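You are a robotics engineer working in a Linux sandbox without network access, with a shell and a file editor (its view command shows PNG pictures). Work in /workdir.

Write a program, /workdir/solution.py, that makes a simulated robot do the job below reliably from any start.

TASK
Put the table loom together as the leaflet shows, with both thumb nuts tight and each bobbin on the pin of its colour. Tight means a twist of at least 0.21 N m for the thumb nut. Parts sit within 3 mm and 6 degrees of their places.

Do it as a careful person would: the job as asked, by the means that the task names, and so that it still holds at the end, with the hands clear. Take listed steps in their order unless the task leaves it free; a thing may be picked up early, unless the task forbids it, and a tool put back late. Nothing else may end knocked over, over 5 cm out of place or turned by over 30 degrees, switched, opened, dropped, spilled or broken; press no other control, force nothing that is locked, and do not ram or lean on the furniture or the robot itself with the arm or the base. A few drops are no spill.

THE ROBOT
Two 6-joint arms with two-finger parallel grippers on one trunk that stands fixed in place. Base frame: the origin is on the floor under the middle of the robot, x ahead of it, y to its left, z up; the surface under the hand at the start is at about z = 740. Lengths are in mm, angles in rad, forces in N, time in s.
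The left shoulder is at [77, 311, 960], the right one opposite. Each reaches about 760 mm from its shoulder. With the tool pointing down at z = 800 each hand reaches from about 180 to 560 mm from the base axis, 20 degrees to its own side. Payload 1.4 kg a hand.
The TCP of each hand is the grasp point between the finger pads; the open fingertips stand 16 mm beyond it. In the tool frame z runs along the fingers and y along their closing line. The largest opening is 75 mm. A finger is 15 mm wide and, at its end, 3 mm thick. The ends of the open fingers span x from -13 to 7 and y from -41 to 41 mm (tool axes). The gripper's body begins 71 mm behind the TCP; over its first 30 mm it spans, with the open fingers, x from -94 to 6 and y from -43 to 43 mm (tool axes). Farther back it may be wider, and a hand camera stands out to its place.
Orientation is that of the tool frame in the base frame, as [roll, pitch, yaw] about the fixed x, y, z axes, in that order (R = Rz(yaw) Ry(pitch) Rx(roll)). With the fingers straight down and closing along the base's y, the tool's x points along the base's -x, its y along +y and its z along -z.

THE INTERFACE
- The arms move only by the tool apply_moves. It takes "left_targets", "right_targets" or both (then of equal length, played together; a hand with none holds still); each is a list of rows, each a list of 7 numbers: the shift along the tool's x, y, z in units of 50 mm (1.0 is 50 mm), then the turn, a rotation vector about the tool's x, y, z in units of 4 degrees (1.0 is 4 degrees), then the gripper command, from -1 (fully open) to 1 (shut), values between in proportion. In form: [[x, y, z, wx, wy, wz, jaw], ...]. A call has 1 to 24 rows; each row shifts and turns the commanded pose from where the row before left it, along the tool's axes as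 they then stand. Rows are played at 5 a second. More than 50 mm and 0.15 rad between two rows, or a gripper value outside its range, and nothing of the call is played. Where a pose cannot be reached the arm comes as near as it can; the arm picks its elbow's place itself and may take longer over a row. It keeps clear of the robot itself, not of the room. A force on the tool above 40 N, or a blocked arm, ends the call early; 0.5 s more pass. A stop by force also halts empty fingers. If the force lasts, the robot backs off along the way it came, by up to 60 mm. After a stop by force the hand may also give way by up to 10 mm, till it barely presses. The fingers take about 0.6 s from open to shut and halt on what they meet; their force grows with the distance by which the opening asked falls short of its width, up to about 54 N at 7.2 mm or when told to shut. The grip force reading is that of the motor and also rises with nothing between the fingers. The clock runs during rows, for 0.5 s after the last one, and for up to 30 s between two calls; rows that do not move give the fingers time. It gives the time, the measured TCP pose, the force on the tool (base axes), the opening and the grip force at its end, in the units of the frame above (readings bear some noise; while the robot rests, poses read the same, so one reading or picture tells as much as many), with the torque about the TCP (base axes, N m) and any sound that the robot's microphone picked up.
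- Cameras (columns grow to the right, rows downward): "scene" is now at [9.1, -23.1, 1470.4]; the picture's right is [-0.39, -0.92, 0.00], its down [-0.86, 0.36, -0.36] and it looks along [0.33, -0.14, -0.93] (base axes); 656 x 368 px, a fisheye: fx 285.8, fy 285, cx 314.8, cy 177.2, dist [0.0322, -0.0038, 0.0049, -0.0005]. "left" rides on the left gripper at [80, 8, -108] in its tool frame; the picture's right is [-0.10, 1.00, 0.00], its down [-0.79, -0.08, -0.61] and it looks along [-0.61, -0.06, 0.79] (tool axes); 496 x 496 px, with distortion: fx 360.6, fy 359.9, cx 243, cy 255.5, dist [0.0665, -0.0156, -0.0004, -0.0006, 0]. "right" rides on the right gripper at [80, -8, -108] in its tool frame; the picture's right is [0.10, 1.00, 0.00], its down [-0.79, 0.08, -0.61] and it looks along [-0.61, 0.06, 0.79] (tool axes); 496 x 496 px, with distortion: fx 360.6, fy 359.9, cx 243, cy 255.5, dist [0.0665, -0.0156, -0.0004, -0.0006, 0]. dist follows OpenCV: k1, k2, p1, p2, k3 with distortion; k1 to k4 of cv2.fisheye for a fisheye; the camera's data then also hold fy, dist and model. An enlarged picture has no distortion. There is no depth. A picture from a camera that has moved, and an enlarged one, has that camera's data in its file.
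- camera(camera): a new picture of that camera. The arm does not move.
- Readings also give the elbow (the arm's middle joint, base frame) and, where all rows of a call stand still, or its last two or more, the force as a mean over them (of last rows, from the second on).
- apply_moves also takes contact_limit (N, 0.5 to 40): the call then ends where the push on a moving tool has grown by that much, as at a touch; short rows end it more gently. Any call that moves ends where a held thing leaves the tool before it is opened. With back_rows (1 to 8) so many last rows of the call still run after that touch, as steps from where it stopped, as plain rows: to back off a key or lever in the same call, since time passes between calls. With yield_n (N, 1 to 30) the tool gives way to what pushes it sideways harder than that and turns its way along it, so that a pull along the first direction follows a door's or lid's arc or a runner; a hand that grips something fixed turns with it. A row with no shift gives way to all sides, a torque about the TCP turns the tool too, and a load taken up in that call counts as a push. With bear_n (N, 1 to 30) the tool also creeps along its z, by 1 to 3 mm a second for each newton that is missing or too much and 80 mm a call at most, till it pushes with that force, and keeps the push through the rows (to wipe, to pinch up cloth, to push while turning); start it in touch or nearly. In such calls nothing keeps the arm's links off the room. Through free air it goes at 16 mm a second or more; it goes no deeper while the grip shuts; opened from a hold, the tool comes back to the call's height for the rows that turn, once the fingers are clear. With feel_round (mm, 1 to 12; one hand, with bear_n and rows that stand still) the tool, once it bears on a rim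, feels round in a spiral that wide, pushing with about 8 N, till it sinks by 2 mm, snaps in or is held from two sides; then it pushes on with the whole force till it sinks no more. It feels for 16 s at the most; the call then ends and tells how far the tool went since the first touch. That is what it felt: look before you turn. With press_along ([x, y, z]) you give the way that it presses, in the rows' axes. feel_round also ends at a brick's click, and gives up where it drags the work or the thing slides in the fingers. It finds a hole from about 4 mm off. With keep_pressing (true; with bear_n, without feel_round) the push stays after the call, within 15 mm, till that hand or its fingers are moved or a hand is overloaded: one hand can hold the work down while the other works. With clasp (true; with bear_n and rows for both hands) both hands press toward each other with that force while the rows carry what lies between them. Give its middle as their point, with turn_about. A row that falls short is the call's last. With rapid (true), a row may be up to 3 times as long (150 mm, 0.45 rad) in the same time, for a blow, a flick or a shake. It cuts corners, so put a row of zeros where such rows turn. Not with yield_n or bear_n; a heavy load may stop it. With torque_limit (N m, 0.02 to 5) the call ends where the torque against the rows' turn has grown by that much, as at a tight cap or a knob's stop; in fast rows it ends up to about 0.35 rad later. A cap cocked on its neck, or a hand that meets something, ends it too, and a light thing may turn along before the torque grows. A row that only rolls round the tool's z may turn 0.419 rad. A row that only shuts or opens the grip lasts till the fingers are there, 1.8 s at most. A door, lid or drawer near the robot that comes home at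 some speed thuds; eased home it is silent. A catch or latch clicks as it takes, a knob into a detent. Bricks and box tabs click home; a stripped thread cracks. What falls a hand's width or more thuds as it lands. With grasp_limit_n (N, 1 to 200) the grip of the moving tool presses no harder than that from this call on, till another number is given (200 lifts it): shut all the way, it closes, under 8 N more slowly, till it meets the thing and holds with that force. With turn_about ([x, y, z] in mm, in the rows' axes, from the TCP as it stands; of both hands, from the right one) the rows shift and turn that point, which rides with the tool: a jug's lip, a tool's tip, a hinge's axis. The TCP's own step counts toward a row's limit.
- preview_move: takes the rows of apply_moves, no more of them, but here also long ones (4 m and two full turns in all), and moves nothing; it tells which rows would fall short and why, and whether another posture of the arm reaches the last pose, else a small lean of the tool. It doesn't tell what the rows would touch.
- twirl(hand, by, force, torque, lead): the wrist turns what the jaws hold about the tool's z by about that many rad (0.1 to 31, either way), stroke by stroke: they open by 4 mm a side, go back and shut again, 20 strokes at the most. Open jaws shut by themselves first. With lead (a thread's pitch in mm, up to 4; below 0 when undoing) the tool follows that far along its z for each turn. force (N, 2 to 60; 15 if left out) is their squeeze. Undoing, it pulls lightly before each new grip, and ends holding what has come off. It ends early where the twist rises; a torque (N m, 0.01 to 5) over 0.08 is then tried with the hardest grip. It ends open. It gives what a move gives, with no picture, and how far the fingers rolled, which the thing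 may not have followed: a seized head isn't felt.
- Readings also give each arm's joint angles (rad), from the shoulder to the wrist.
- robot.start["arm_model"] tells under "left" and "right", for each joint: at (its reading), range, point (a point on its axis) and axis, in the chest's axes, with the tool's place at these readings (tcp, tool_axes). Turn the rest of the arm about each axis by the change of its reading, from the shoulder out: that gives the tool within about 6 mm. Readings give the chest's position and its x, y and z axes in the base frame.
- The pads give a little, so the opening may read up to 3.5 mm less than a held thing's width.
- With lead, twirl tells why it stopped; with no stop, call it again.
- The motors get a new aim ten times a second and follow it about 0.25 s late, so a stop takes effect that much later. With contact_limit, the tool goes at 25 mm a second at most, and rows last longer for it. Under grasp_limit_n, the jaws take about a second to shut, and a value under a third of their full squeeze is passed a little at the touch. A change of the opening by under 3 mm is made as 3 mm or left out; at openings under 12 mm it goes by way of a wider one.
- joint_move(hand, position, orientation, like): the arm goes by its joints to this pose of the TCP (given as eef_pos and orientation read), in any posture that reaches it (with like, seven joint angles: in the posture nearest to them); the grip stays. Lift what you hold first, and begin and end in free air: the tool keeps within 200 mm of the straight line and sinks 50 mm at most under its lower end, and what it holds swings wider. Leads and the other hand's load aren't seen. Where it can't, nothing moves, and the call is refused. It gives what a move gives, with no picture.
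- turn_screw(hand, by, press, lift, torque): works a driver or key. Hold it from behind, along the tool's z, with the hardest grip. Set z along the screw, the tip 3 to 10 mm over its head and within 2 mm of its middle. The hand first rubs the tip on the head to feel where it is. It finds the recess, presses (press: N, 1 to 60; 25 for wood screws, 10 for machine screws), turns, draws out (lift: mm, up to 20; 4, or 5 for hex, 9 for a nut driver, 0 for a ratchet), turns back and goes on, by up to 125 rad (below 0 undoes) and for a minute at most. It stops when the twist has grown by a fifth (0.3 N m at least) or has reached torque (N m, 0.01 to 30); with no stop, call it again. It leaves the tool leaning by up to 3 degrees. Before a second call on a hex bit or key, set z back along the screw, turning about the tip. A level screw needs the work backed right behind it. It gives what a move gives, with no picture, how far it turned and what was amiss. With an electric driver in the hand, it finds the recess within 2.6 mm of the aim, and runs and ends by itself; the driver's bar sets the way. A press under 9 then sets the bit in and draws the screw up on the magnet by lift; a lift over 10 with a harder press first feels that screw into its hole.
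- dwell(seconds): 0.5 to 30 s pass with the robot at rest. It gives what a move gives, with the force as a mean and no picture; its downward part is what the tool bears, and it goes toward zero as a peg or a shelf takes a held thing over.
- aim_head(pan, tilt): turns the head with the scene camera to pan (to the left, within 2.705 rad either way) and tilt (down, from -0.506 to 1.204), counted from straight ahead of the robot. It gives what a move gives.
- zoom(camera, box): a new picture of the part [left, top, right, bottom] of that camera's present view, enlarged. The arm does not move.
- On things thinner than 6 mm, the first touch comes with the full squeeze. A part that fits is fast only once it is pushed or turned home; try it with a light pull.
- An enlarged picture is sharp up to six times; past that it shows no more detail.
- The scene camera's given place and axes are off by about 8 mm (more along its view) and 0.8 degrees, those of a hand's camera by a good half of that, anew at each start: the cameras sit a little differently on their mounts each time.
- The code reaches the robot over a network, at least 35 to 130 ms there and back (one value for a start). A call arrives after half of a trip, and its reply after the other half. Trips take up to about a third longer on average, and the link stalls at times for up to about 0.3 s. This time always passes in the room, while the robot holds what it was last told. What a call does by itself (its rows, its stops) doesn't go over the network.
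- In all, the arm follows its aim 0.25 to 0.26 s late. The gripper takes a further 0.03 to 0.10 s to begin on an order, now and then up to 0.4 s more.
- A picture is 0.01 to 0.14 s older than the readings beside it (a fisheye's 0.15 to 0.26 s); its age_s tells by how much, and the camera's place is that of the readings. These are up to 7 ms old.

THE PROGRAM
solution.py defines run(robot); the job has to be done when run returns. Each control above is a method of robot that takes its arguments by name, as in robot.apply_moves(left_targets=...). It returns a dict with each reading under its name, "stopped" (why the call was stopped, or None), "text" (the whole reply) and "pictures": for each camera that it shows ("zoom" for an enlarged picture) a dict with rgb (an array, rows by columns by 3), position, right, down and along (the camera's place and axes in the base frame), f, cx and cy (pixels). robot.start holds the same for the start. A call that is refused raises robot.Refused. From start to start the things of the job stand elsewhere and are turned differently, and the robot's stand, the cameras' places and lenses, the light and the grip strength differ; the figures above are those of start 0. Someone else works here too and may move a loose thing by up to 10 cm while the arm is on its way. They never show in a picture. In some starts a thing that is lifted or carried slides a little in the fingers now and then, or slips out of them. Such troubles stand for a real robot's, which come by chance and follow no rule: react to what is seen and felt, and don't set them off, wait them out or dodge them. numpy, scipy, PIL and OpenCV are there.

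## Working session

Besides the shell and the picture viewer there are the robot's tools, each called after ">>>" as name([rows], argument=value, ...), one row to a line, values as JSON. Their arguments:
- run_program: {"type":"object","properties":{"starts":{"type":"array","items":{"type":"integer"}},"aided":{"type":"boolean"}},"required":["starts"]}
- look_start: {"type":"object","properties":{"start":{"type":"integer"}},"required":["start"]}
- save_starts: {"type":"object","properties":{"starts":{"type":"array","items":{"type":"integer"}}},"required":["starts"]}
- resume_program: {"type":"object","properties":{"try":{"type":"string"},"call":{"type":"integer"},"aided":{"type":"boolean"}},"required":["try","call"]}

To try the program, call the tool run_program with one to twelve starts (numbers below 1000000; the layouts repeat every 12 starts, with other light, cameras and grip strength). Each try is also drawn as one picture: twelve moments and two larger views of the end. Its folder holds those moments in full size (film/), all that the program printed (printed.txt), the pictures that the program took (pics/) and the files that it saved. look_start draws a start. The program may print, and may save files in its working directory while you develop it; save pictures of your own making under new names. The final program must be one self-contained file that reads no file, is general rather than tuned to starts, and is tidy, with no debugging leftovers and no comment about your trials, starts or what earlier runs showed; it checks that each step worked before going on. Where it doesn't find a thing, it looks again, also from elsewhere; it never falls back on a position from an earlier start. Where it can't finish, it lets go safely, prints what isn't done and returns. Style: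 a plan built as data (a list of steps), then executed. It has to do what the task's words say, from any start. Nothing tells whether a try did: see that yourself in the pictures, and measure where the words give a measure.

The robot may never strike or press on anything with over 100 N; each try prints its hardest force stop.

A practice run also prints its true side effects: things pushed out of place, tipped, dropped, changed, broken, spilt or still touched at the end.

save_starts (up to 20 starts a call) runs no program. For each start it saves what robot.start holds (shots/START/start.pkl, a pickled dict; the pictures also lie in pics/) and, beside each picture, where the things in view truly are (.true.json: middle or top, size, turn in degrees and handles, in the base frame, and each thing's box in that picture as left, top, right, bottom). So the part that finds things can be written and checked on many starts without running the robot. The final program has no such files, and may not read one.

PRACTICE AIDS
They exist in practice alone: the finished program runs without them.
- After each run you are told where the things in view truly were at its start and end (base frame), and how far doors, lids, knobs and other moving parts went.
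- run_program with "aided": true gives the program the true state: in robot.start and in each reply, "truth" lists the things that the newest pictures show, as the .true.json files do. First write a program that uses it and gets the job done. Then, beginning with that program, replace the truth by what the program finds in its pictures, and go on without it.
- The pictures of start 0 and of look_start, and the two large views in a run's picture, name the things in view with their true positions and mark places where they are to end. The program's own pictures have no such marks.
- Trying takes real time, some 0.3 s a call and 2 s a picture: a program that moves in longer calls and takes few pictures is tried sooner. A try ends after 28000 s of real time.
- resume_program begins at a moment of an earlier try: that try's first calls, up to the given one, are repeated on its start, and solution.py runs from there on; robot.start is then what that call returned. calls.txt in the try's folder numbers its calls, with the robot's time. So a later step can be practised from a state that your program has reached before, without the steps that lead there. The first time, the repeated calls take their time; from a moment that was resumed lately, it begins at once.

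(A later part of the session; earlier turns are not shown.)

```bash
cd /workdir && wc -l src/* && cat src/10_geom.py src/20_shape.py src/25_parts.py
```

```text
   108 src/10_geom.py
   138 src/20_shape.py
   135 src/25_parts.py
   296 src/30_vision.py
   103 src/35_search.py
   203 src/40_kinematics.py
    99 src/45_grips.py
   210 src/50_arm.py
   118 src/60_bench.py
   163 src/65_survey.py
   345 src/70_builder.py
    93 src/75_nuts.py
   128 src/90_plan.py
  2139 total
import itertools

import cv2
import numpy as np
from scipy.spatial import ConvexHull
from scipy.spatial.transform import Rotation

# ---------------------------------------------------------------------------
# Rigid motions (mm and rad)
# ---------------------------------------------------------------------------

DEG = np.pi / 180
EX, EY, EZ = np.eye(3)


def unit(v):
    v = np.asarray(v, float)
    return v / np.maximum(np.linalg.norm(v, axis=-1, keepdims=True), 1e-12)


def skew(v):
    return np.array([[0, -v[2], v[1]], [v[2], 0, -v[0]], [-v[1], v[0], 0.0]])


def rot(w):
    """The matrix of a rotation vector."""
    angle = np.linalg.norm(w)
    if angle < 1e-12:
        return np.eye(3)
    k = skew(np.asarray(w) / angle)
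    return np.eye(3) + np.sin(angle) * k + (1 - np.cos(angle)) * k @ k


def rotvec(r):
    """The rotation vector of a matrix."""
    v = np.array([r[2, 1] - r[1, 2], r[0, 2] - r[2, 0], r[1, 0] - r[0, 1]]) / 2
    sin, cos = np.linalg.norm(v), (np.trace(r) - 1) / 2
    if cos < -0.9:
        return Rotation.from_matrix(r).as_rotvec()
    return v * (np.arctan2(sin, cos) / sin) if sin > 1e-12 else v


def pose(p=(0, 0, 0), r=None):
    m = np.eye(4)
    m[:3, 3] = p
    if r is not None:
        m[:3, :3] = r
    return m


def flat(x, y, z, yaw=0.0):
    """An upright pose."""
    return pose((x, y, z), rot(EZ * yaw))


def inv(m):
    return pose(-m[:3, :3].T @ m[:3, 3], m[:3, :3].T)


def apply(m, points):
    return np.asarray(points, float) @ m[:3, :3].T + m[:3, 3]


def nudge(m, step):
    """A pose shifted by step[:3] and turned by step[3:] about its own origin, in its parent's axes."""
    return pose(m[:3, 3] + step[:3], rot(step[3:]) @ m[:3, :3])


def gap(a, b):
    """The step that nudges pose a to pose b."""
    return np.r_[b[:3, 3] - a[:3, 3], rotvec(b[:3, :3] @ a[:3, :3].T)]


def distance(a, b):
    """How far two poses are apart, for a thing of the hand's size."""
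    return np.linalg.norm(gap(a, b) * (1, 1, 1, 150, 150, 150))


def shifted(m, shift):
    return pose(m[:3, 3] + shift, m[:3, :3])


def raised(m, height):
    return shifted(m, EZ * height)


def turned(m, centre, w):
    """A pose turned by the rotation vector w about a point."""
    r = rot(w)
    return pose(centre + r @ (m[:3, 3] - centre), r @ m[:3, :3])


def heading(m):
    return np.arctan2(m[1, 0], m[0, 0])


def lean_of(m):
    """The angle between a pose's z axis and the vertical."""
    return np.arccos(np.clip(m[2, 2], -1, 1))


def wrap(angle, period=2 * np.pi):
    return (angle + period / 2) % period - period / 2


def spread(shift, turn):
    """A pose covariance from standard deviations in mm and degrees."""
    return np.diag(np.r_[np.ones(3) * shift, np.ones(3) * np.asarray(turn) * DEG] ** 2)


# ---------------------------------------------------------------------------
# Shapes: edges to look for in pictures, and convex solids that hide and collide
# ---------------------------------------------------------------------------

class Shape:
    SPACING = 1.0

    def __init__(self):
        self.edges = []     # rows of: point, tangent, two face normals, way to the darker side, weight, rounding
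        self.tubes = []     # rows of: point on the axis, axis, radius, slope, weight
        self.solids = []    # rows of planes: normal, offset
        self.pieces = []    # the corners of each solid
        self.paint = []     # points that show its colour

    def line(self, a, b, n1, n2=None, dark=(0, 0, 0), weight=1.0, trim=1.0, rounding=0.0):
        a, b = np.array(a, float), np.array(b, float)
        length = np.linalg.norm(b - a)
        along = (b - a) / length
        trim = min(trim, length / 3)
        for s in np.linspace(trim, length - trim, max(1, round((length - 2 * trim) / self.SPACING) + 1)):
            self.edges.append([*(a + s * along), *along, *n1, *(n1 if n2 is None else n2), *dark, weight, rounding])

    def ring(self, centre, axis, radius, n1, n2=None, dark=0, weight=1.0):
        """A circle; its face normals are given as (outward, along the axis), its darker side as outward."""
        u = unit(np.cross(axis, EX if abs(axis[0]) < 0.9 else EY))
        v = np.cross(axis, u)
        n2 = n1 if n2 is None else n2
        for a in np.linspace(0, 2 * np.pi, round(2 * np.pi * radius / self.SPACING), endpoint=False):
            out = u * np.cos(a) + v * np.sin(a)
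            self.edges.append([*(centre + radius * out), *np.cross(axis, out), *(n1[0] * out + n1[1] * axis),
                               *(n2[0] * out + n2[1] * axis), *(dark * out), weight, 0])

    def band(self, axis, heights, radius):
        """Circles of points that show the colour."""
        out = unit(np.cross(axis, EY)) * radius
        self.paint += [h * axis + rot(axis * a) @ out for h in heights for a in np.arange(16) * np.pi / 8]

    def solid(self, points):
        points = np.array(points, float)
        planes = ConvexHull(points).equations
        planes = planes[np.unique(planes.round(4), axis=0, return_index=True)[1]]
        self.solids.append(planes)
        self.pieces.append(points)

    def block(self, xs, ys, zs):
        self.solid(list(itertools.product(xs, ys, zs)))

    def prism(self, outline, half, skip=(), rounding=0.9):
        """The edges of an anticlockwise outline in (x, z), drawn out from y = -half to half."""
        points = np.array([(x, 0, z) for x, z in outline], float)
        normals = unit(np.cross(np.roll(points, -1, 0) - points, -EY))
        for i, (a, b) in enumerate(zip(points, np.roll(points, -1, 0))):
            if i not in skip:
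                for side in (-1, 1):
                    self.line(a + side * half * EY, b + side * half * EY, normals[i], side * EY, rounding=rounding)
            if i not in skip and (i - 1) % len(points) not in skip:
                outer = normals[i - 1] @ (b - a) < 0
                self.line(a - half * EY, a + half * EY, normals[i - 1], normals[i], rounding=rounding * outer)

    def pocket(self, x, y, z, half_x, half_y):
        """The rim of a dark rectangular hole in a top face."""
        for side in (-1, 1):
            self.line((x - half_x, y + side * half_y, z), (x + half_x, y + side * half_y, z), EZ, dark=-side * EY)
            self.line((x + side * half_x, y - half_y, z), (x + side * half_x, y + half_y, z), EZ, dark=-side * EX)

    def lathe(self, origin, axis, profile, rings=(), bare=(), weight=1.0):
        """A turned part from (height, radius) pairs; rings names the corners that show as edges."""
        origin = np.array(origin, float)
        points = np.array([(profile[0][0], 0), *profile, (profile[-1][0], 0)], float)
        steps = np.diff(points, axis=0)
        normals = unit(steps * (1, -1))
        for i in rings:
            self.ring(origin + profile[i][0] * axis, axis, profile[i][1], normals[i], normals[i + 1], weight=weight)
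        u = unit(np.cross(axis, EX if abs(axis[0]) < 0.9 else EY))
        round_ = [rot(axis * a) @ u for a in np.arange(12) * np.pi / 6]
        for i, ((h0, r0), (h1, r1)) in enumerate(zip(profile, profile[1:])):
            if h1 - h0 < 0.5:
                continue
            self.solid([origin + h * axis + r * out for h, r in ((h0, r0), (h1, r1)) for out in round_])
            slope = (r1 - r0) / (h1 - h0)
            for h in np.arange(h0 + 0.7, h1 - 0.6, self.SPACING) if i not in bare else ():
                self.tubes.append([*(origin + h * axis), *axis, r0 + slope * (h - h0), slope, weight])

    def finish(self):
        self.edges = np.array(self.edges, float).reshape(-1, 17)
        self.tubes = np.array(self.tubes, float).reshape(-1, 9)
        most = max(len(s) for s in self.solids)
        self.solids = np.array([np.vstack([s, np.repeat(s[:1], most - len(s), 0)]) for s in self.solids])
        self.corners = np.vstack(self.pieces)
        self.low, self.high = self.corners.min(0), self.corners.max(0)
        self.middle = (self.low + self.high) / 2
        self.radius = np.linalg.norm(self.corners - self.middle, axis=1).max()
        return self

    def outline(self, eye):
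        """Points, tangents, darker sides and weights of the edges that face an eye."""
        points, tangents, first, second, dark, weight, rounding = np.split(self.edges, [3, 6, 9, 12, 15, 16], axis=1)
        sight = unit(eye - points)
        facing = np.array([(sight * first).sum(1), (sight * second).sum(1)])
        rim = unit(np.cross(tangents, sight))
        rim *= np.sign((rim * (first + second)).sum(1, keepdims=True))
        out = np.where(facing.min(0)[:, None] > 0.1, unit(first + second), rim)
        found = [np.hstack([points + rounding * (out - first - second), tangents, dark, weight])[facing.max(0) > 0.06]]
        if len(self.tubes):
            centre, axis, radius, slope, weight = np.split(self.tubes, [3, 6, 7, 8], axis=1)
            height = ((eye - centre) * axis).sum(1, keepdims=True)
            across = eye - centre - height * axis
            cos = (radius + slope * height) / np.maximum(np.linalg.norm(across, axis=1, keepdims=True), 1e-6)
            sin = np.sqrt(np.maximum(1 - cos ** 2, 0))
            for side in (-1, 1):
                out = cos * unit(across) + side * sin * np.cross(axis, unit(across))
                rows = np.hstack([centre + radius * out, unit(axis + slope * out), 0 * out, weight])
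                found.append(rows[np.abs(cos[:, 0]) < 0.9])
        return np.split(np.vstack(found), [3, 6, 9], axis=1)

    def hides(self, eye, points, grow):
        """Which points are hidden from an eye by the solids, grown by a margin."""
        rays = points - eye
        length = np.linalg.norm(rays, axis=1)
        nearest = np.clip(rays @ (self.middle - eye) / length ** 2, 0, 1)
        near = np.linalg.norm(eye + nearest[:, None] * rays - self.middle, axis=1) < self.radius + max(grow, 0)
        hidden = np.zeros(len(points), bool)
        if near.any():
            normals = self.solids[..., :3]
            start = (normals @ eye + self.solids[..., 3] - grow)[..., None]
            rate = normals @ rays[near].T
            rate[np.abs(rate) < 1e-9] = 1e-9
            cross = -start / rate
            enter = np.where(rate < 0, cross, 0).max(1).clip(0)
            leave = np.where(rate > 0, cross, 1).min(1).clip(max=1)
            hidden[near] = (enter < leave).any(0)
        return hidden

    def distance(self, points):
        """A lower bound of each point's distance from the solids; below zero inside."""
        return (self.solids[..., :3] @ points.T + self.solids[..., 3:]).max(1).min(0)


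# The loom's measures. Each part's origin is the middle of its underside, a roller's its centre.
TABLE_Z = 740.0
TRAY_FLOOR = 3.6
BOARD_TOP = 22.0
FRAME_X, SIDE_Y = 25.0, 75.0
TENON = 14.0
SIDE_TOP, STUD_TOP = 84.0, 106.0
RAIL_HEIGHT = 12.0
NOTCH_X, NOTCH_DEPTH, AXLE = 60.0, 19.0, 6.0
PIN_X, PIN_YS, PIN_TOP = -100.0, (78.0, 36.0, -6.0), 52.0
COMB_Y = -64.0
FLOORS = {'tray': TRAY_FLOOR, 'board': BOARD_TOP}


def board_shape():
    s = Shape()
    s.prism([(-125, 0), (125, 0), (125, BOARD_TOP), (-125, BOARD_TOP)], 100, skip=(0,))
    for side in (-1, 1):
        s.line((side * 125, -100, 0), (side * 125, 100, 0), side * EX, weight=0.3)
        s.line((-125, side * 100, 0), (125, side * 100, 0), side * EY, weight=0.3)
        for end in (-1, 1):
            s.pocket(FRAME_X + end * 50, side * SIDE_Y, BOARD_TOP, 15.4, 8.3)
    s.block((-125, 125), (-100, 100), (0, BOARD_TOP))
    s.pocket(FRAME_X, 0, BOARD_TOP, 5.3, 60.3)
    s.pocket(PIN_X, COMB_Y, BOARD_TOP, 6.3, 22.4)
    for y in PIN_YS:
        s.ring(np.array([PIN_X, y, BOARD_TOP + 0.2]), EZ, 18, (0, 1))
        s.lathe((PIN_X, y, 0), EZ, [(BOARD_TOP, 3), (PIN_TOP - 1.5, 3), (PIN_TOP, 1.5)], bare=(1,), weight=0.6)
    return s.finish()


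def side_shape():
    s = Shape()
    floor = SIDE_TOP - NOTCH_DEPTH
    half = [(35, TENON), (35, 0), (65, 0), (65, TENON), (85, TENON), (85, SIDE_TOP), (68.2, SIDE_TOP), (68.2, floor),
            (51.8, floor), (51.8, SIDE_TOP)]
    s.prism(half + [(-x, z) for x, z in half[::-1]], 8)
    s.block((-85, 85), (-8, 8), (TENON, floor))
    s.block((-51.8, 51.8), (-8, 8), (TENON, SIDE_TOP))
    s.lathe((0, 0, 0), EZ, [(SIDE_TOP, 3), (STUD_TOP - 1.5, 3), (STUD_TOP, 1.5)], bare=(1,), weight=0.6)
    for end in (-1, 1):
        s.block((end * 68.2, end * 85), (-8, 8), (TENON, SIDE_TOP))
        s.block((end * 35, end * 65), (-8, 8), (0, TENON + 1))
        s.lathe((end * 34, 0, 0), EZ, [(SIDE_TOP, 3), (SIDE_TOP + 7, 3), (SIDE_TOP + 8, 2)], rings=(0,), bare=(1,))
    return s.finish()


def rail_shape():
    s = Shape()
    s.prism([(-85, 0), (85, 0), (85, RAIL_HEIGHT), (-85, RAIL_HEIGHT)], 9)
    s.block((-85, 85), (-9, 9), (0, RAIL_HEIGHT))
    for x, (z, facing) in itertools.product((-34, 0, 34), ((0, -1), (RAIL_HEIGHT, 1))):
        s.ring(np.array([x, 0, z]), EZ, 3.3, (0, facing), dark=-1, weight=2.5)
    return s.finish()


def heddle_shape():
    s = Shape()
    s.prism([(-60, 0), (60, 0), (60, 118), (-60, 118)], 5)
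    s.block((-60, 60), (-5, 5), (0, 118))
    window = [(-51, 26.3), (51, 26.3), (51, 100.3), (-51, 100.3)]
    for side, (a, b) in itertools.product((-1, 1), zip(window, np.roll(window, 1, 0))):
        s.line((a[0], side * 5, a[1]), (b[0], side * 5, b[1]), side * EY, weight=0.3)
    return s.finish()


def roller_shape():
    s = Shape()
    half = [(64, 16.3), (64, AXLE), (86, AXLE), (86, 11.7), (96, 11.7), (99, 9)]
    s.lathe((0, 0, 0), EX, [(-h, r) for h, r in half[::-1]] + half, rings=(0, 2, 3, 4, 5, 6, 7, 8, 9, 11))
    for end in (-1, 1):
        s.ring(EX * end * 55, EX, 16.3, (1, 0))
    s.band(EX, (-41, -37, -33, 33, 37, 41), 16.3)
    return s.finish()


def bobbin_shape():
    s = Shape()
    s.lathe((0, 0, 0), EZ, [(0, 14.1), (4.2, 14.1), (4.2, 13.5), (41, 13.5), (41, 14.1), (45, 14.1)], rings=(0, 4, 5))
    for z, facing in ((0, -1), (45, 1)):
        s.ring(EZ * z, EZ, 4.5, (0, facing), dark=-1, weight=0.5)
    s.band(EZ, (12, 19, 26, 33), 13.5)
    return s.finish()


def nut_shape():
    s = Shape()
    s.lathe((0, 0, 0), EZ, [(0, 9), (5, 9), (5, 14.1), (15, 14.1)], rings=(0, 2, 3))
    for z, facing in ((0, -1), (15, 1)):
        s.ring(EZ * z, EZ, 3.0, (0, facing), dark=-1)
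    return s.finish()


def comb_shape():
    s = Shape()
    s.prism([(-22, 0), (22, 0), (22, 36), (-22, 36)], 6)
    s.block((-22, 22), (-6, 6), (0, 36))
    s.lathe((0, 0, 0), EZ, [(36, 6), (52, 8.8), (84, 9.9), (92, 6.1)], rings=(3,))
    return s.finish()


def disc_shape():
    s = Shape()
    s.block((-1, 1), (-1, 1), (-2, -1))
    s.band(EZ, (0.5,), 12)
    return s.finish()


def leaflet_shape():
    """The room that is left to the leaflet, behind the board."""
    s = Shape()
    s.block((152, 220), (-185, 185), (0, 260))
    return s.finish()


def tray_shape():
    s = Shape()
    for side in (-1, 1):
        s.block((side * 120, side * 125), (-130, 130), (0, 14))
        s.block((-125, 125), (side * 125, side * 130), (0, 14))
    s.block((-125, 125), (-130, 130), (0, TRAY_FLOOR))
    return s.finish()


SHAPES = {'board': board_shape(), 'side': side_shape(), 'rail': rail_shape(), 'heddle': heddle_shape(),
          'roller': roller_shape(), 'bobbin': bobbin_shape(), 'nut': nut_shape(), 'comb': comb_shape(),
          'disc': disc_shape(), 'leaflet': leaflet_shape(), 'tray': tray_shape()}

# How many there are of each part, and how it can lie: its roll, and the period of its yaw then, in degrees.
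STOCK = {'side': 2, 'heddle': 1, 'roller': 2, 'rail': 2, 'comb': 1, 'bobbin': 3, 'nut': 2}
LIES = {'board': {0: 360}, 'side': {0: 180, 90: 360}, 'heddle': {0: 180, 90: 360}, 'roller': {0: 180},
        'rail': {0: 180, 90: 180}, 'comb': {0: 180, 90: 360}, 'bobbin': {0: 0, 90: 180},
        'nut': {0: 0, 180: 0, 90: 360}}
```

```bash
cd /workdir && cat src/30_vision.py src/35_search.py
```

```text
# ---------------------------------------------------------------------------
# Vision: fit the shapes' edges to the edges in pictures
# ---------------------------------------------------------------------------

class Node:
    """A frame in the world's tree: a thing, a hand or a camera."""

    def __init__(self, name, local, shape=None, parent=None, cov=None, margin=0.0):
        self.name, self.local, self.shape = name, local, shape
        self.parent, self.cov, self.margin = parent, cov, margin

    @property
    def world(self):
        return self.local if self.parent is None else self.parent.world @ self.local

    @property
    def at(self):
        return self.world[:3, 3]

    def rides_on(self, other):
        return self is other or (self.parent is not None and self.parent.rides_on(other))


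class Thing(Node):
    """A thing on the table. Its anchor is the pose at which it was last measured."""

    def __init__(self, name, local, cov=None, parent=None):
        super().__init__(name, local, SHAPES[name], parent, cov)
        self.anchor = local
        self.colour = self.step = None
        self.tight = False

    @property
    def kind(self):
        return KINDS.get((self.name, self.colour)) or KINDS[self.name]

    @property
    def middle(self):
        return apply(self.world, self.shape.middle)

    def put(self, local, parent):
        self.anchor, self.local, self.parent = local, local, parent

    def attach(self, parent):
        self.put(self.world if parent is None else inv(parent.world) @ self.world, parent)


class Picture:
    """An enlarged picture (it has no distortion) and the node of the camera that took it."""
    BINS = 8

    def __init__(self, data, camera):
        self.camera = camera
        self.rgb = np.asarray(data['rgb'])
        self.f, self.centre = data['f'], np.array([data['cx'], data['cy']])
        self.size = np.array(self.rgb.shape[1::-1])
        self.light = cv2.GaussianBlur(self.rgb.astype(np.float32) + 40, (0, 0), 0.7)
        self.tone = np.log(self.light)
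        self.maps = {}

    def project(self, points):
        """Pixels and camera coordinates of points in the world."""
        c = apply(inv(self.camera.world), points)
        return self.centre + self.f * c[..., :2] / np.maximum(c[..., 2:], 1e-3), c

    def rays(self, pixels):
        flat_ = (np.asarray(pixels, float) - self.centre) / self.f
        return unit(np.concatenate([flat_, np.ones_like(flat_[..., :1])], -1)) @ self.camera.world[:3, :3].T

    def inside(self, pixels, border=2):
        return ((pixels > border) & (pixels < self.size - 1 - border)).all(-1)

    def shows(self, node):
        c = apply(inv(self.camera.world), apply(node.world, node.shape.middle))
        edge = np.abs(self.centre + self.f * c[:2] / max(c[2], 1) - self.size / 2) - self.size / 2
        return c[2] > -node.shape.radius and (edge * max(c[2], 1) / self.f).max() < 1.3 * node.shape.radius

    def cut(self, node, margin):
        """The part of the picture round a thing."""
        pixels = self.project(apply(node.world, node.shape.corners))[0]
        low = np.clip(pixels.min(0) - margin, 0, self.size - 20).astype(int)
        high = np.clip(pixels.max(0) + margin, low + 20, self.size).astype(int)
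        cx, cy = self.centre - low
        return Picture(dict(rgb=self.rgb[low[1]:high[1], low[0]:high[0]], f=self.f, cx=cx, cy=cy), self.camera)

    def sample(self, image, pixels):
        grid = pixels.astype(np.float32).reshape(len(pixels), -1, 2)
        return cv2.remap(image, grid, None, cv2.INTER_LINEAR, borderMode=cv2.BORDER_REPLICATE).reshape(
            *pixels.shape[:-1], -1)

    def nearness(self, width):
        """For each direction of an edge, how near each pixel is to such an edge."""
        if 'distance' not in self.maps:
            smooth = cv2.GaussianBlur(self.tone, (0, 0), 0.8)
            gx, gy = (cv2.Sobel(smooth, cv2.CV_32F, *d) / 8 for d in ((1, 0), (0, 1)))
            floor = max(0.012, 2.5 * np.median(np.hypot(gx, gy).max(2)))
            angle = np.arctan2(2 * (gx * gy).sum(2), (gx * gx - gy * gy).sum(2)) / 2
            ridge = cv2.Canny((gx * 8000).astype(np.int16), (gy * 8000).astype(np.int16),
                              8000 * floor, 16000 * floor, L2gradient=True) > 0
            self.maps['distance'] = np.array([
                cv2.distanceTransform(np.uint8(~(ridge & (np.abs(wrap(angle - a, np.pi)) < 0.33))), cv2.DIST_L2, 3)
                for a in np.arange(self.BINS) * np.pi / self.BINS])
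        if width not in self.maps:
            near = np.exp(-0.5 * (np.minimum(self.maps['distance'], 99) / width) ** 2)
            self.maps[width] = near - 0.6 * np.array([cv2.blur(n, (int(20 + 6 * width),) * 2) for n in near])
        return self.maps[width]


class Probes:
    """The visible edge points of one thing in one picture."""
    PIXEL_NOISE, SHAPE_NOISE = 0.9, 0.6

    def __init__(self, picture, node, blockers, pitch=5.0):
        self.picture, self.node = picture, node
        eye, world = picture.camera.at, node.world
        points, tangents, dark, weight = node.shape.outline(apply(inv(world), eye))
        there = apply(world, points)
        pixels, c = picture.project(there)
        ahead = picture.project(apply(world, points + tangents * Shape.SPACING))[0] - pixels
        length = np.linalg.norm(ahead, axis=1)
        keep = picture.inside(pixels, 4) & (c[:, 2] > 20) & (length * c[:, 2] > 0.12 * picture.f * Shape.SPACING)
        run = np.cumsum(np.minimum(length * keep, pitch)) // pitch
        keep &= np.diff(run, prepend=-1) > 0
        for other in blockers:
            if keep.any() and other is not node:
                back = inv(other.world)
                keep[keep] = ~other.shape.hides(apply(back, eye), apply(back, there[keep]), other.margin - 0.3)
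        if keep.any():
            keep[keep] = ~node.shape.hides(apply(inv(world), eye), points[keep], -0.3)
        self.points, self.weight = points[keep], weight[keep, 0]
        self.noise = np.hypot(self.PIXEL_NOISE, self.SHAPE_NOISE * picture.f / c[keep, 2])
        self.along = unit(ahead[keep])
        self.normal = self.along[:, ::-1] * (-1, 1)
        self.bins = np.round(np.arctan2(*self.normal.T[::-1]) / np.pi * Picture.BINS).astype(int) % Picture.BINS
        darker = picture.project(apply(world, points[keep] + dark[keep] * 0.1))[0] - pixels[keep]
        self.sign = -np.sign(np.round((darker * self.normal).sum(1), 6))
        self.peaks = self.strength = self.miss = None

    def __len__(self):
        return len(self.points)

    def pixels(self):
        return self.picture.project(apply(self.node.world, self.points))[0]

    def slopes(self, free):
        """The points' pixels, and how they move with a nudge of each free node."""
        there = apply(self.node.world, self.points)
        pixels, c = self.picture.project(there)
        axes = self.picture.camera.world[:3, :3].T
        by_point = (axes[:2] - (c[:, :2] / c[:, 2:])[:, :, None] * axes[2]) * (self.picture.f / c[:, 2])[:, None, None]
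        slopes = np.zeros((len(c), 2, 6 * len(free)))
        for i, node in enumerate(free):
            share = int(self.node.rides_on(node)) - int(self.picture.camera.rides_on(node))
            if share:
                frame = np.eye(3) if node.parent is None else node.parent.world[:3, :3]
                slopes[..., 6 * i:6 * i + 3] = share * by_point @ frame
                slopes[..., 6 * i + 3:6 * i + 6] = share * np.cross((there - node.at)[:, None], by_point) @ frame
        return pixels, slopes

    def measure(self, reach):
        """Find the picture's edges across each point, within reach pixels."""
        self.origin = self.pixels()
        steps = np.arange(-reach - 1, reach + 1.01, 0.5)
        grid = (self.origin[:, None, None] + steps[:, None, None] * self.normal[:, None, None]
                + np.arange(-2, 3)[:, None] * self.along[:, None, None])
        strips = self.picture.sample(self.picture.light, grid).mean(2)
        change = (strips[:, 2:] - strips[:, :-2]) / strips.mean(1, keepdims=True)
        size = np.linalg.norm(change, axis=2)
        size[self.sign[:, None] * change.sum(2) < 0] *= 0.1
        left, mid, right = size[:, :-2], size[:, 1:-1], size[:, 2:]
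        top = (mid >= left) & (mid > right) & (mid > 0.022) & (mid > 1.8 * np.quantile(size, 0.25, axis=1)[:, None])
        place = steps[2:-2] + 0.25 * (left - right) / np.minimum(left - 2 * mid + right, -1e-9)
        strength = np.where(top, mid, 0)
        order = np.argsort(-strength, axis=1)[:, :4]
        self.peaks = np.take_along_axis(np.where(top, place, 99), order, 1)
        self.strength = np.take_along_axis(strength, order, 1)

    def pull(self, pixels, width):
        """Each point's offset to its likeliest edge, and the trust in it."""
        offset = self.peaks - ((pixels - self.origin) * self.normal).sum(1)[:, None]
        merit = self.strength / (self.strength + 0.06) / (1 + (offset / width) ** 2) ** 2
        best = merit.argmax(1)[:, None]
        self.miss = np.take_along_axis(offset, best, 1)[:, 0]
        return self.miss, np.take_along_axis(merit, best, 1)[:, 0] * self.weight


class Fit:
    """Moves the free nodes, held by their covariances, till the things' edges lie on those in the pictures."""

    def __init__(self, pictures, things, free, blockers):
        self.pictures, self.things, self.free, self.blockers = pictures, things, free, blockers
        self.prior = [node.local for node in free]
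        self.cov = np.zeros((6 * len(free),) * 2)
        for i, node in enumerate(free):
            self.cov[6 * i:6 * i + 6, 6 * i:6 * i + 6] = node.cov
        self.stiffness = np.linalg.inv(self.cov)
        self.probes, self.posterior = [], self.cov
        self.random = np.random.default_rng(0)

    def place(self, locals_):
        for node, local in zip(self.free, locals_):
            node.local = local

    def move(self, step):
        self.place([nudge(node.local, s) for node, s in zip(self.free, step.reshape(-1, 6))])

    def strain(self):
        return np.concatenate([gap(prior, node.local) for prior, node in zip(self.prior, self.free)])

    def probe(self, pitch=5.0):
        found = (Probes(p, node, self.blockers, pitch) for p in self.pictures for node in self.things)
        self.probes = [p for p in found if len(p)]

    def search(self, count, lead):
        """Draw poses of the leading nodes, narrow in on those near many edges, and return the best few."""
        self.probe(9.0)
        if not self.probes:
            return [np.zeros(len(self.cov))]
        root = np.linalg.cholesky(self.cov)[:, :6 * lead]
        size = root.shape[1]
        thin = max(1, round(sum(map(len, self.probes)) / 260))
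        sets = []
        for p in self.probes:
            pixels, slopes = p.slopes(self.free)
            sets.append((p.picture, pixels[::thin], slopes[::thin] @ root, p.bins[::thin], p.weight[::thin] * thin))
        moves = np.vstack([s[2].reshape(-1, size) for s in sets])
        gains, modes = np.linalg.eigh(moves.T @ moves / len(moves))
        gains = np.sqrt(np.maximum(gains, 1e-9))

        def score(draws, width):
            total = -0.7 * (draws ** 2).sum(1)
            for picture, pixels, slopes, bins, weight in sets:
                at = (slopes.reshape(-1, size) @ draws.T).reshape(len(pixels), 2, -1) + pixels[..., None] + 0.5
                u, v = (at[:, k].astype(np.int32).clip(0, picture.size[k] - 1) for k in (0, 1))
                total += weight @ picture.nearness(width)[bins[:, None], v, u]
            return total

        def distinct(draws, scores, apart, most):
            chosen, open_ = [], np.ones(len(draws), bool)
            seen = draws @ modes * gains
            while open_.any() and len(chosen) < most:
                chosen.append(np.where(open_, scores, -np.inf).argmax())
                open_ &= np.linalg.norm(seen - seen[chosen[-1]], axis=1) > apart
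            return draws[chosen]

        widths = [w for w in (12, 8, 5, 3.5, 2.5, 1.7, 1.2) if w < max(gains.max() / 2, 2.6)]
        draws = self.random.normal(size=(4000 if gains.max() > 6 else 1200, size)) * 1.2
        draws[0] = 0
        for width in widths + widths[-1:]:
            kept = distinct(draws, score(draws, width), 0.8 * width, 24)
            jitter = self.random.normal(size=(len(kept), 50, size)) * np.minimum(0.55, 0.55 * width / gains) @ modes.T
            jitter *= self.random.uniform(0.2, 1.3, (len(kept), 50, 1))
            jitter[:, 0] = 0
            draws = (kept[:, None] + jitter).reshape(-1, size)
        return list(distinct(draws, score(draws, widths[-1]), 2.5, count) @ root.T)

    def refine(self, stages=((7, 2.5), (4, 1.2), (3, 0.7))):
        for reach, width in stages:
            self.probe()
            for p in self.probes:
                p.measure(reach)
            for _ in range(4):
                normal, pull = self.stiffness.copy(), -self.stiffness @ self.strain()
                self.merit = -0.5 * self.strain() @ self.stiffness @ self.strain()
                for p in self.probes:
                    pixels, slopes = p.slopes(self.free)
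                    rows = np.einsum('nk,nkj->nj', p.normal, slopes)
                    offset, trust = p.pull(pixels, width)
                    normal += rows.T @ (rows * (trust / p.noise ** 2)[:, None])
                    pull += rows.T @ (offset * trust / p.noise ** 2)
                    self.merit += trust.sum()
                self.move(np.linalg.solve(normal, pull))
        self.posterior = np.linalg.inv(normal)
        return self.merit

    def run(self, count=3, lead=1):
        tried = []
        for step in self.search(count, lead):
            self.place(self.prior)
            self.move(step)
            tried.append((self.refine(((6, 2.0), (3, 1.0))), [node.local for node in self.free]))
        self.place(max(tried, key=lambda t: t[0])[1])
        self.refine(((4, 1.0), (3, 0.7)))
        return self

    def support(self, *nodes):
        """The share of some things' visible edge points that lie on an edge, and their number."""
        own = [p for p in self.probes if p.node in nodes]
        total = sum(p.weight.sum() for p in own)
        return (sum(p.weight[np.abs(p.miss) < 0.85 * p.noise].sum() for p in own) / total if total else 0.0), total

    def cov_of(self, node):
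        i = 6 * self.free.index(node)
        return self.posterior[i:i + 6, i:i + 6]


# ---------------------------------------------------------------------------
# Searching a picture for a thing whose place is not known
# ---------------------------------------------------------------------------

WORKPLACE = ((240.0, 740.0), (-560.0, 560.0))
COLOURS = {'red': (170, 35, 35), 'yellow': (215, 165, 40), 'blue': (35, 60, 140), 'white': (220, 210, 190)}


def floor_under(spots, things):
    """The height of the table, a tray or the board at each of some places (x, y)."""
    heights = np.full(len(spots), TABLE_Z)
    for thing in things:
        if thing.name in FLOORS:
            own = apply(inv(thing.world), np.c_[spots, heights])[:, :2]
            heights[(np.abs(own) < thing.shape.high[:2]).all(1)] = TABLE_Z + FLOORS[thing.name]
    return heights


def resting(shape, roll):
    """The pose in which a shape, rolled about its x by some degrees, lies on a floor with its middle over the origin."""
    r = rot(EX * roll * DEG)
    return pose(np.r_[-(r @ shape.middle)[:2], -(shape.corners @ r[2]).min()], r)


def colour_of(picture, thing, blockers):
    """The name of the colour that most of a thing's painted points show; None if too few are in sight."""
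    points = apply(thing.world, np.reshape(thing.shape.paint, (-1, 3)))
    for other in blockers:
        back = inv(other.world)
        points = points[~other.shape.hides(apply(back, picture.camera.at), apply(back, points), other.margin - 0.3)]
    pixels = picture.project(points)[0]
    pixels = pixels[picture.inside(pixels)]
    if len(pixels) < 4:
        return None
    misses = np.log(picture.sample(picture.rgb, pixels) + 15.0)[:, None] - np.log(np.add(list(COLOURS.values()), 15))
    return list(COLOURS)[np.bincount(misses.std(2).argmin(1)).argmax()]


def find_trays(picture):
    """The poses of the two dark red trays."""
    step, half = 2.5, SHAPES['tray'].high[:2]
    xs, ys = (np.arange(low - 60, high + 60, step) for low, high in WORKPLACE)
    spots = np.stack(np.meshgrid(xs, ys, [TABLE_Z + 8]), -1)[:, :, 0]
    red = np.float32(picture.sample(picture.tone, picture.project(spots)[0]) @ (1, -2, 1) > 0.25)
    cells = np.stack(np.meshgrid(*[np.arange(-76, 77) * step] * 2), -1)
    yaws, scores, found = np.arange(-45, 45) * DEG, [], []
    for yaw in yaws:
        outside = (np.abs(cells @ rot(EZ * yaw)[:2, :2]) - half).max(-1)
        kernel = np.where(outside < 0, 1 + 2 * (outside > -8), -3.0 * (outside < 8))
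        scores.append(cv2.filter2D(red, -1, kernel / kernel.clip(0).sum(), borderType=cv2.BORDER_CONSTANT))
    scores = np.array(scores)
    while len(found) < 2 and scores.max() > 0.25:
        i, v, u = np.unravel_index(scores.argmax(), scores.shape)
        found.append(flat(xs[u], ys[v], TABLE_Z, yaws[i]))
        scores[:, np.linalg.norm(spots - spots[v, u], axis=-1) < 240] = 0
    return found


def unexplained(picture, things):
    """A mask of the pixels that no known part covers."""
    mask = np.ones(picture.size[::-1], np.uint8)
    for thing in things:
        if thing.name not in FLOORS:
            for corners in thing.shape.pieces:
                pixels, c = picture.project(apply(thing.world, corners))
                if c[:, 2].min() > 20:
                    cv2.fillConvexPoly(mask, cv2.convexHull(np.int32(pixels.clip(-1e4, 1e4))), 0)
    return cv2.erode(mask, np.ones((5, 5), np.uint8))


def scan(picture, name, roll, things, count):
    """The likeliest poses of a thing that lies in one way anywhere on the workplace."""
    shape, period = SHAPES[name], LIES[name][roll] * DEG
    rest = resting(shape, roll)
    step = np.clip(shape.radius / 17, 2.5, 9)
    spots = np.stack(np.meshgrid(*(np.arange(*ends, step) for ends in WORKPLACE)), -1).reshape(-1, 2)
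    spots = np.c_[spots, floor_under(spots, things)]
    pixels, c = picture.project(spots)
    seen = picture.inside(pixels) & (c[:, 2] > 100)
    spots, scale = spots[seen], picture.f / np.median(c[seen, 2])
    near = picture.nearness(round(0.55 * step * scale)) * unexplained(picture, things)
    reach = np.linalg.norm(apply(rest, shape.corners)[:, :2], axis=1).max()
    yaws = np.linspace(0, period, 1 + int(period * reach / step), endpoint=False)
    scores = np.zeros((len(yaws), len(spots)), np.float32)
    cells = np.unique((spots[:, :2] - spots[:, :2].min(0)) // 190, axis=0, return_inverse=True)[1].ravel()
    for cell in (np.flatnonzero(cells == i) for i in range(cells.max() + 1)):
        centre = spots[cell].mean(0)
        shifts = np.float32((spots[cell] - centre) @ picture.camera.world[:3, :3]).T
        for i, yaw in enumerate(yaws):
            p = Probes(picture, Node('', flat(*centre, yaw) @ rest, shape), [], scale * max(3, shape.radius / 8))
            c = np.float32(picture.project(apply(p.node.world, p.points))[1]).T[:, :, None] + shifts[:, None]
            u, v = ((c[k] / c[2] * picture.f + float(picture.centre[k] + 0.5)).astype(np.int32)
                    .clip(0, picture.size[k] - 1) for k in (0, 1))
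            scores[i, cell] = p.weight @ near[p.bins[:, None], v, u] / np.sqrt(p.weight.sum() + 5)
    found = []
    for _ in range(count):
        i, j = np.unravel_index(scores.argmax(), scores.shape)
        found.append(flat(*spots[j], yaws[i]) @ rest)
        alike = np.abs(wrap(yaws - yaws[i], period + 1e-9)) * reach < 4 * step
        scores[np.ix_(alike, np.linalg.norm(spots - spots[j], axis=1) < 3 * step)] = 0
    return found
```

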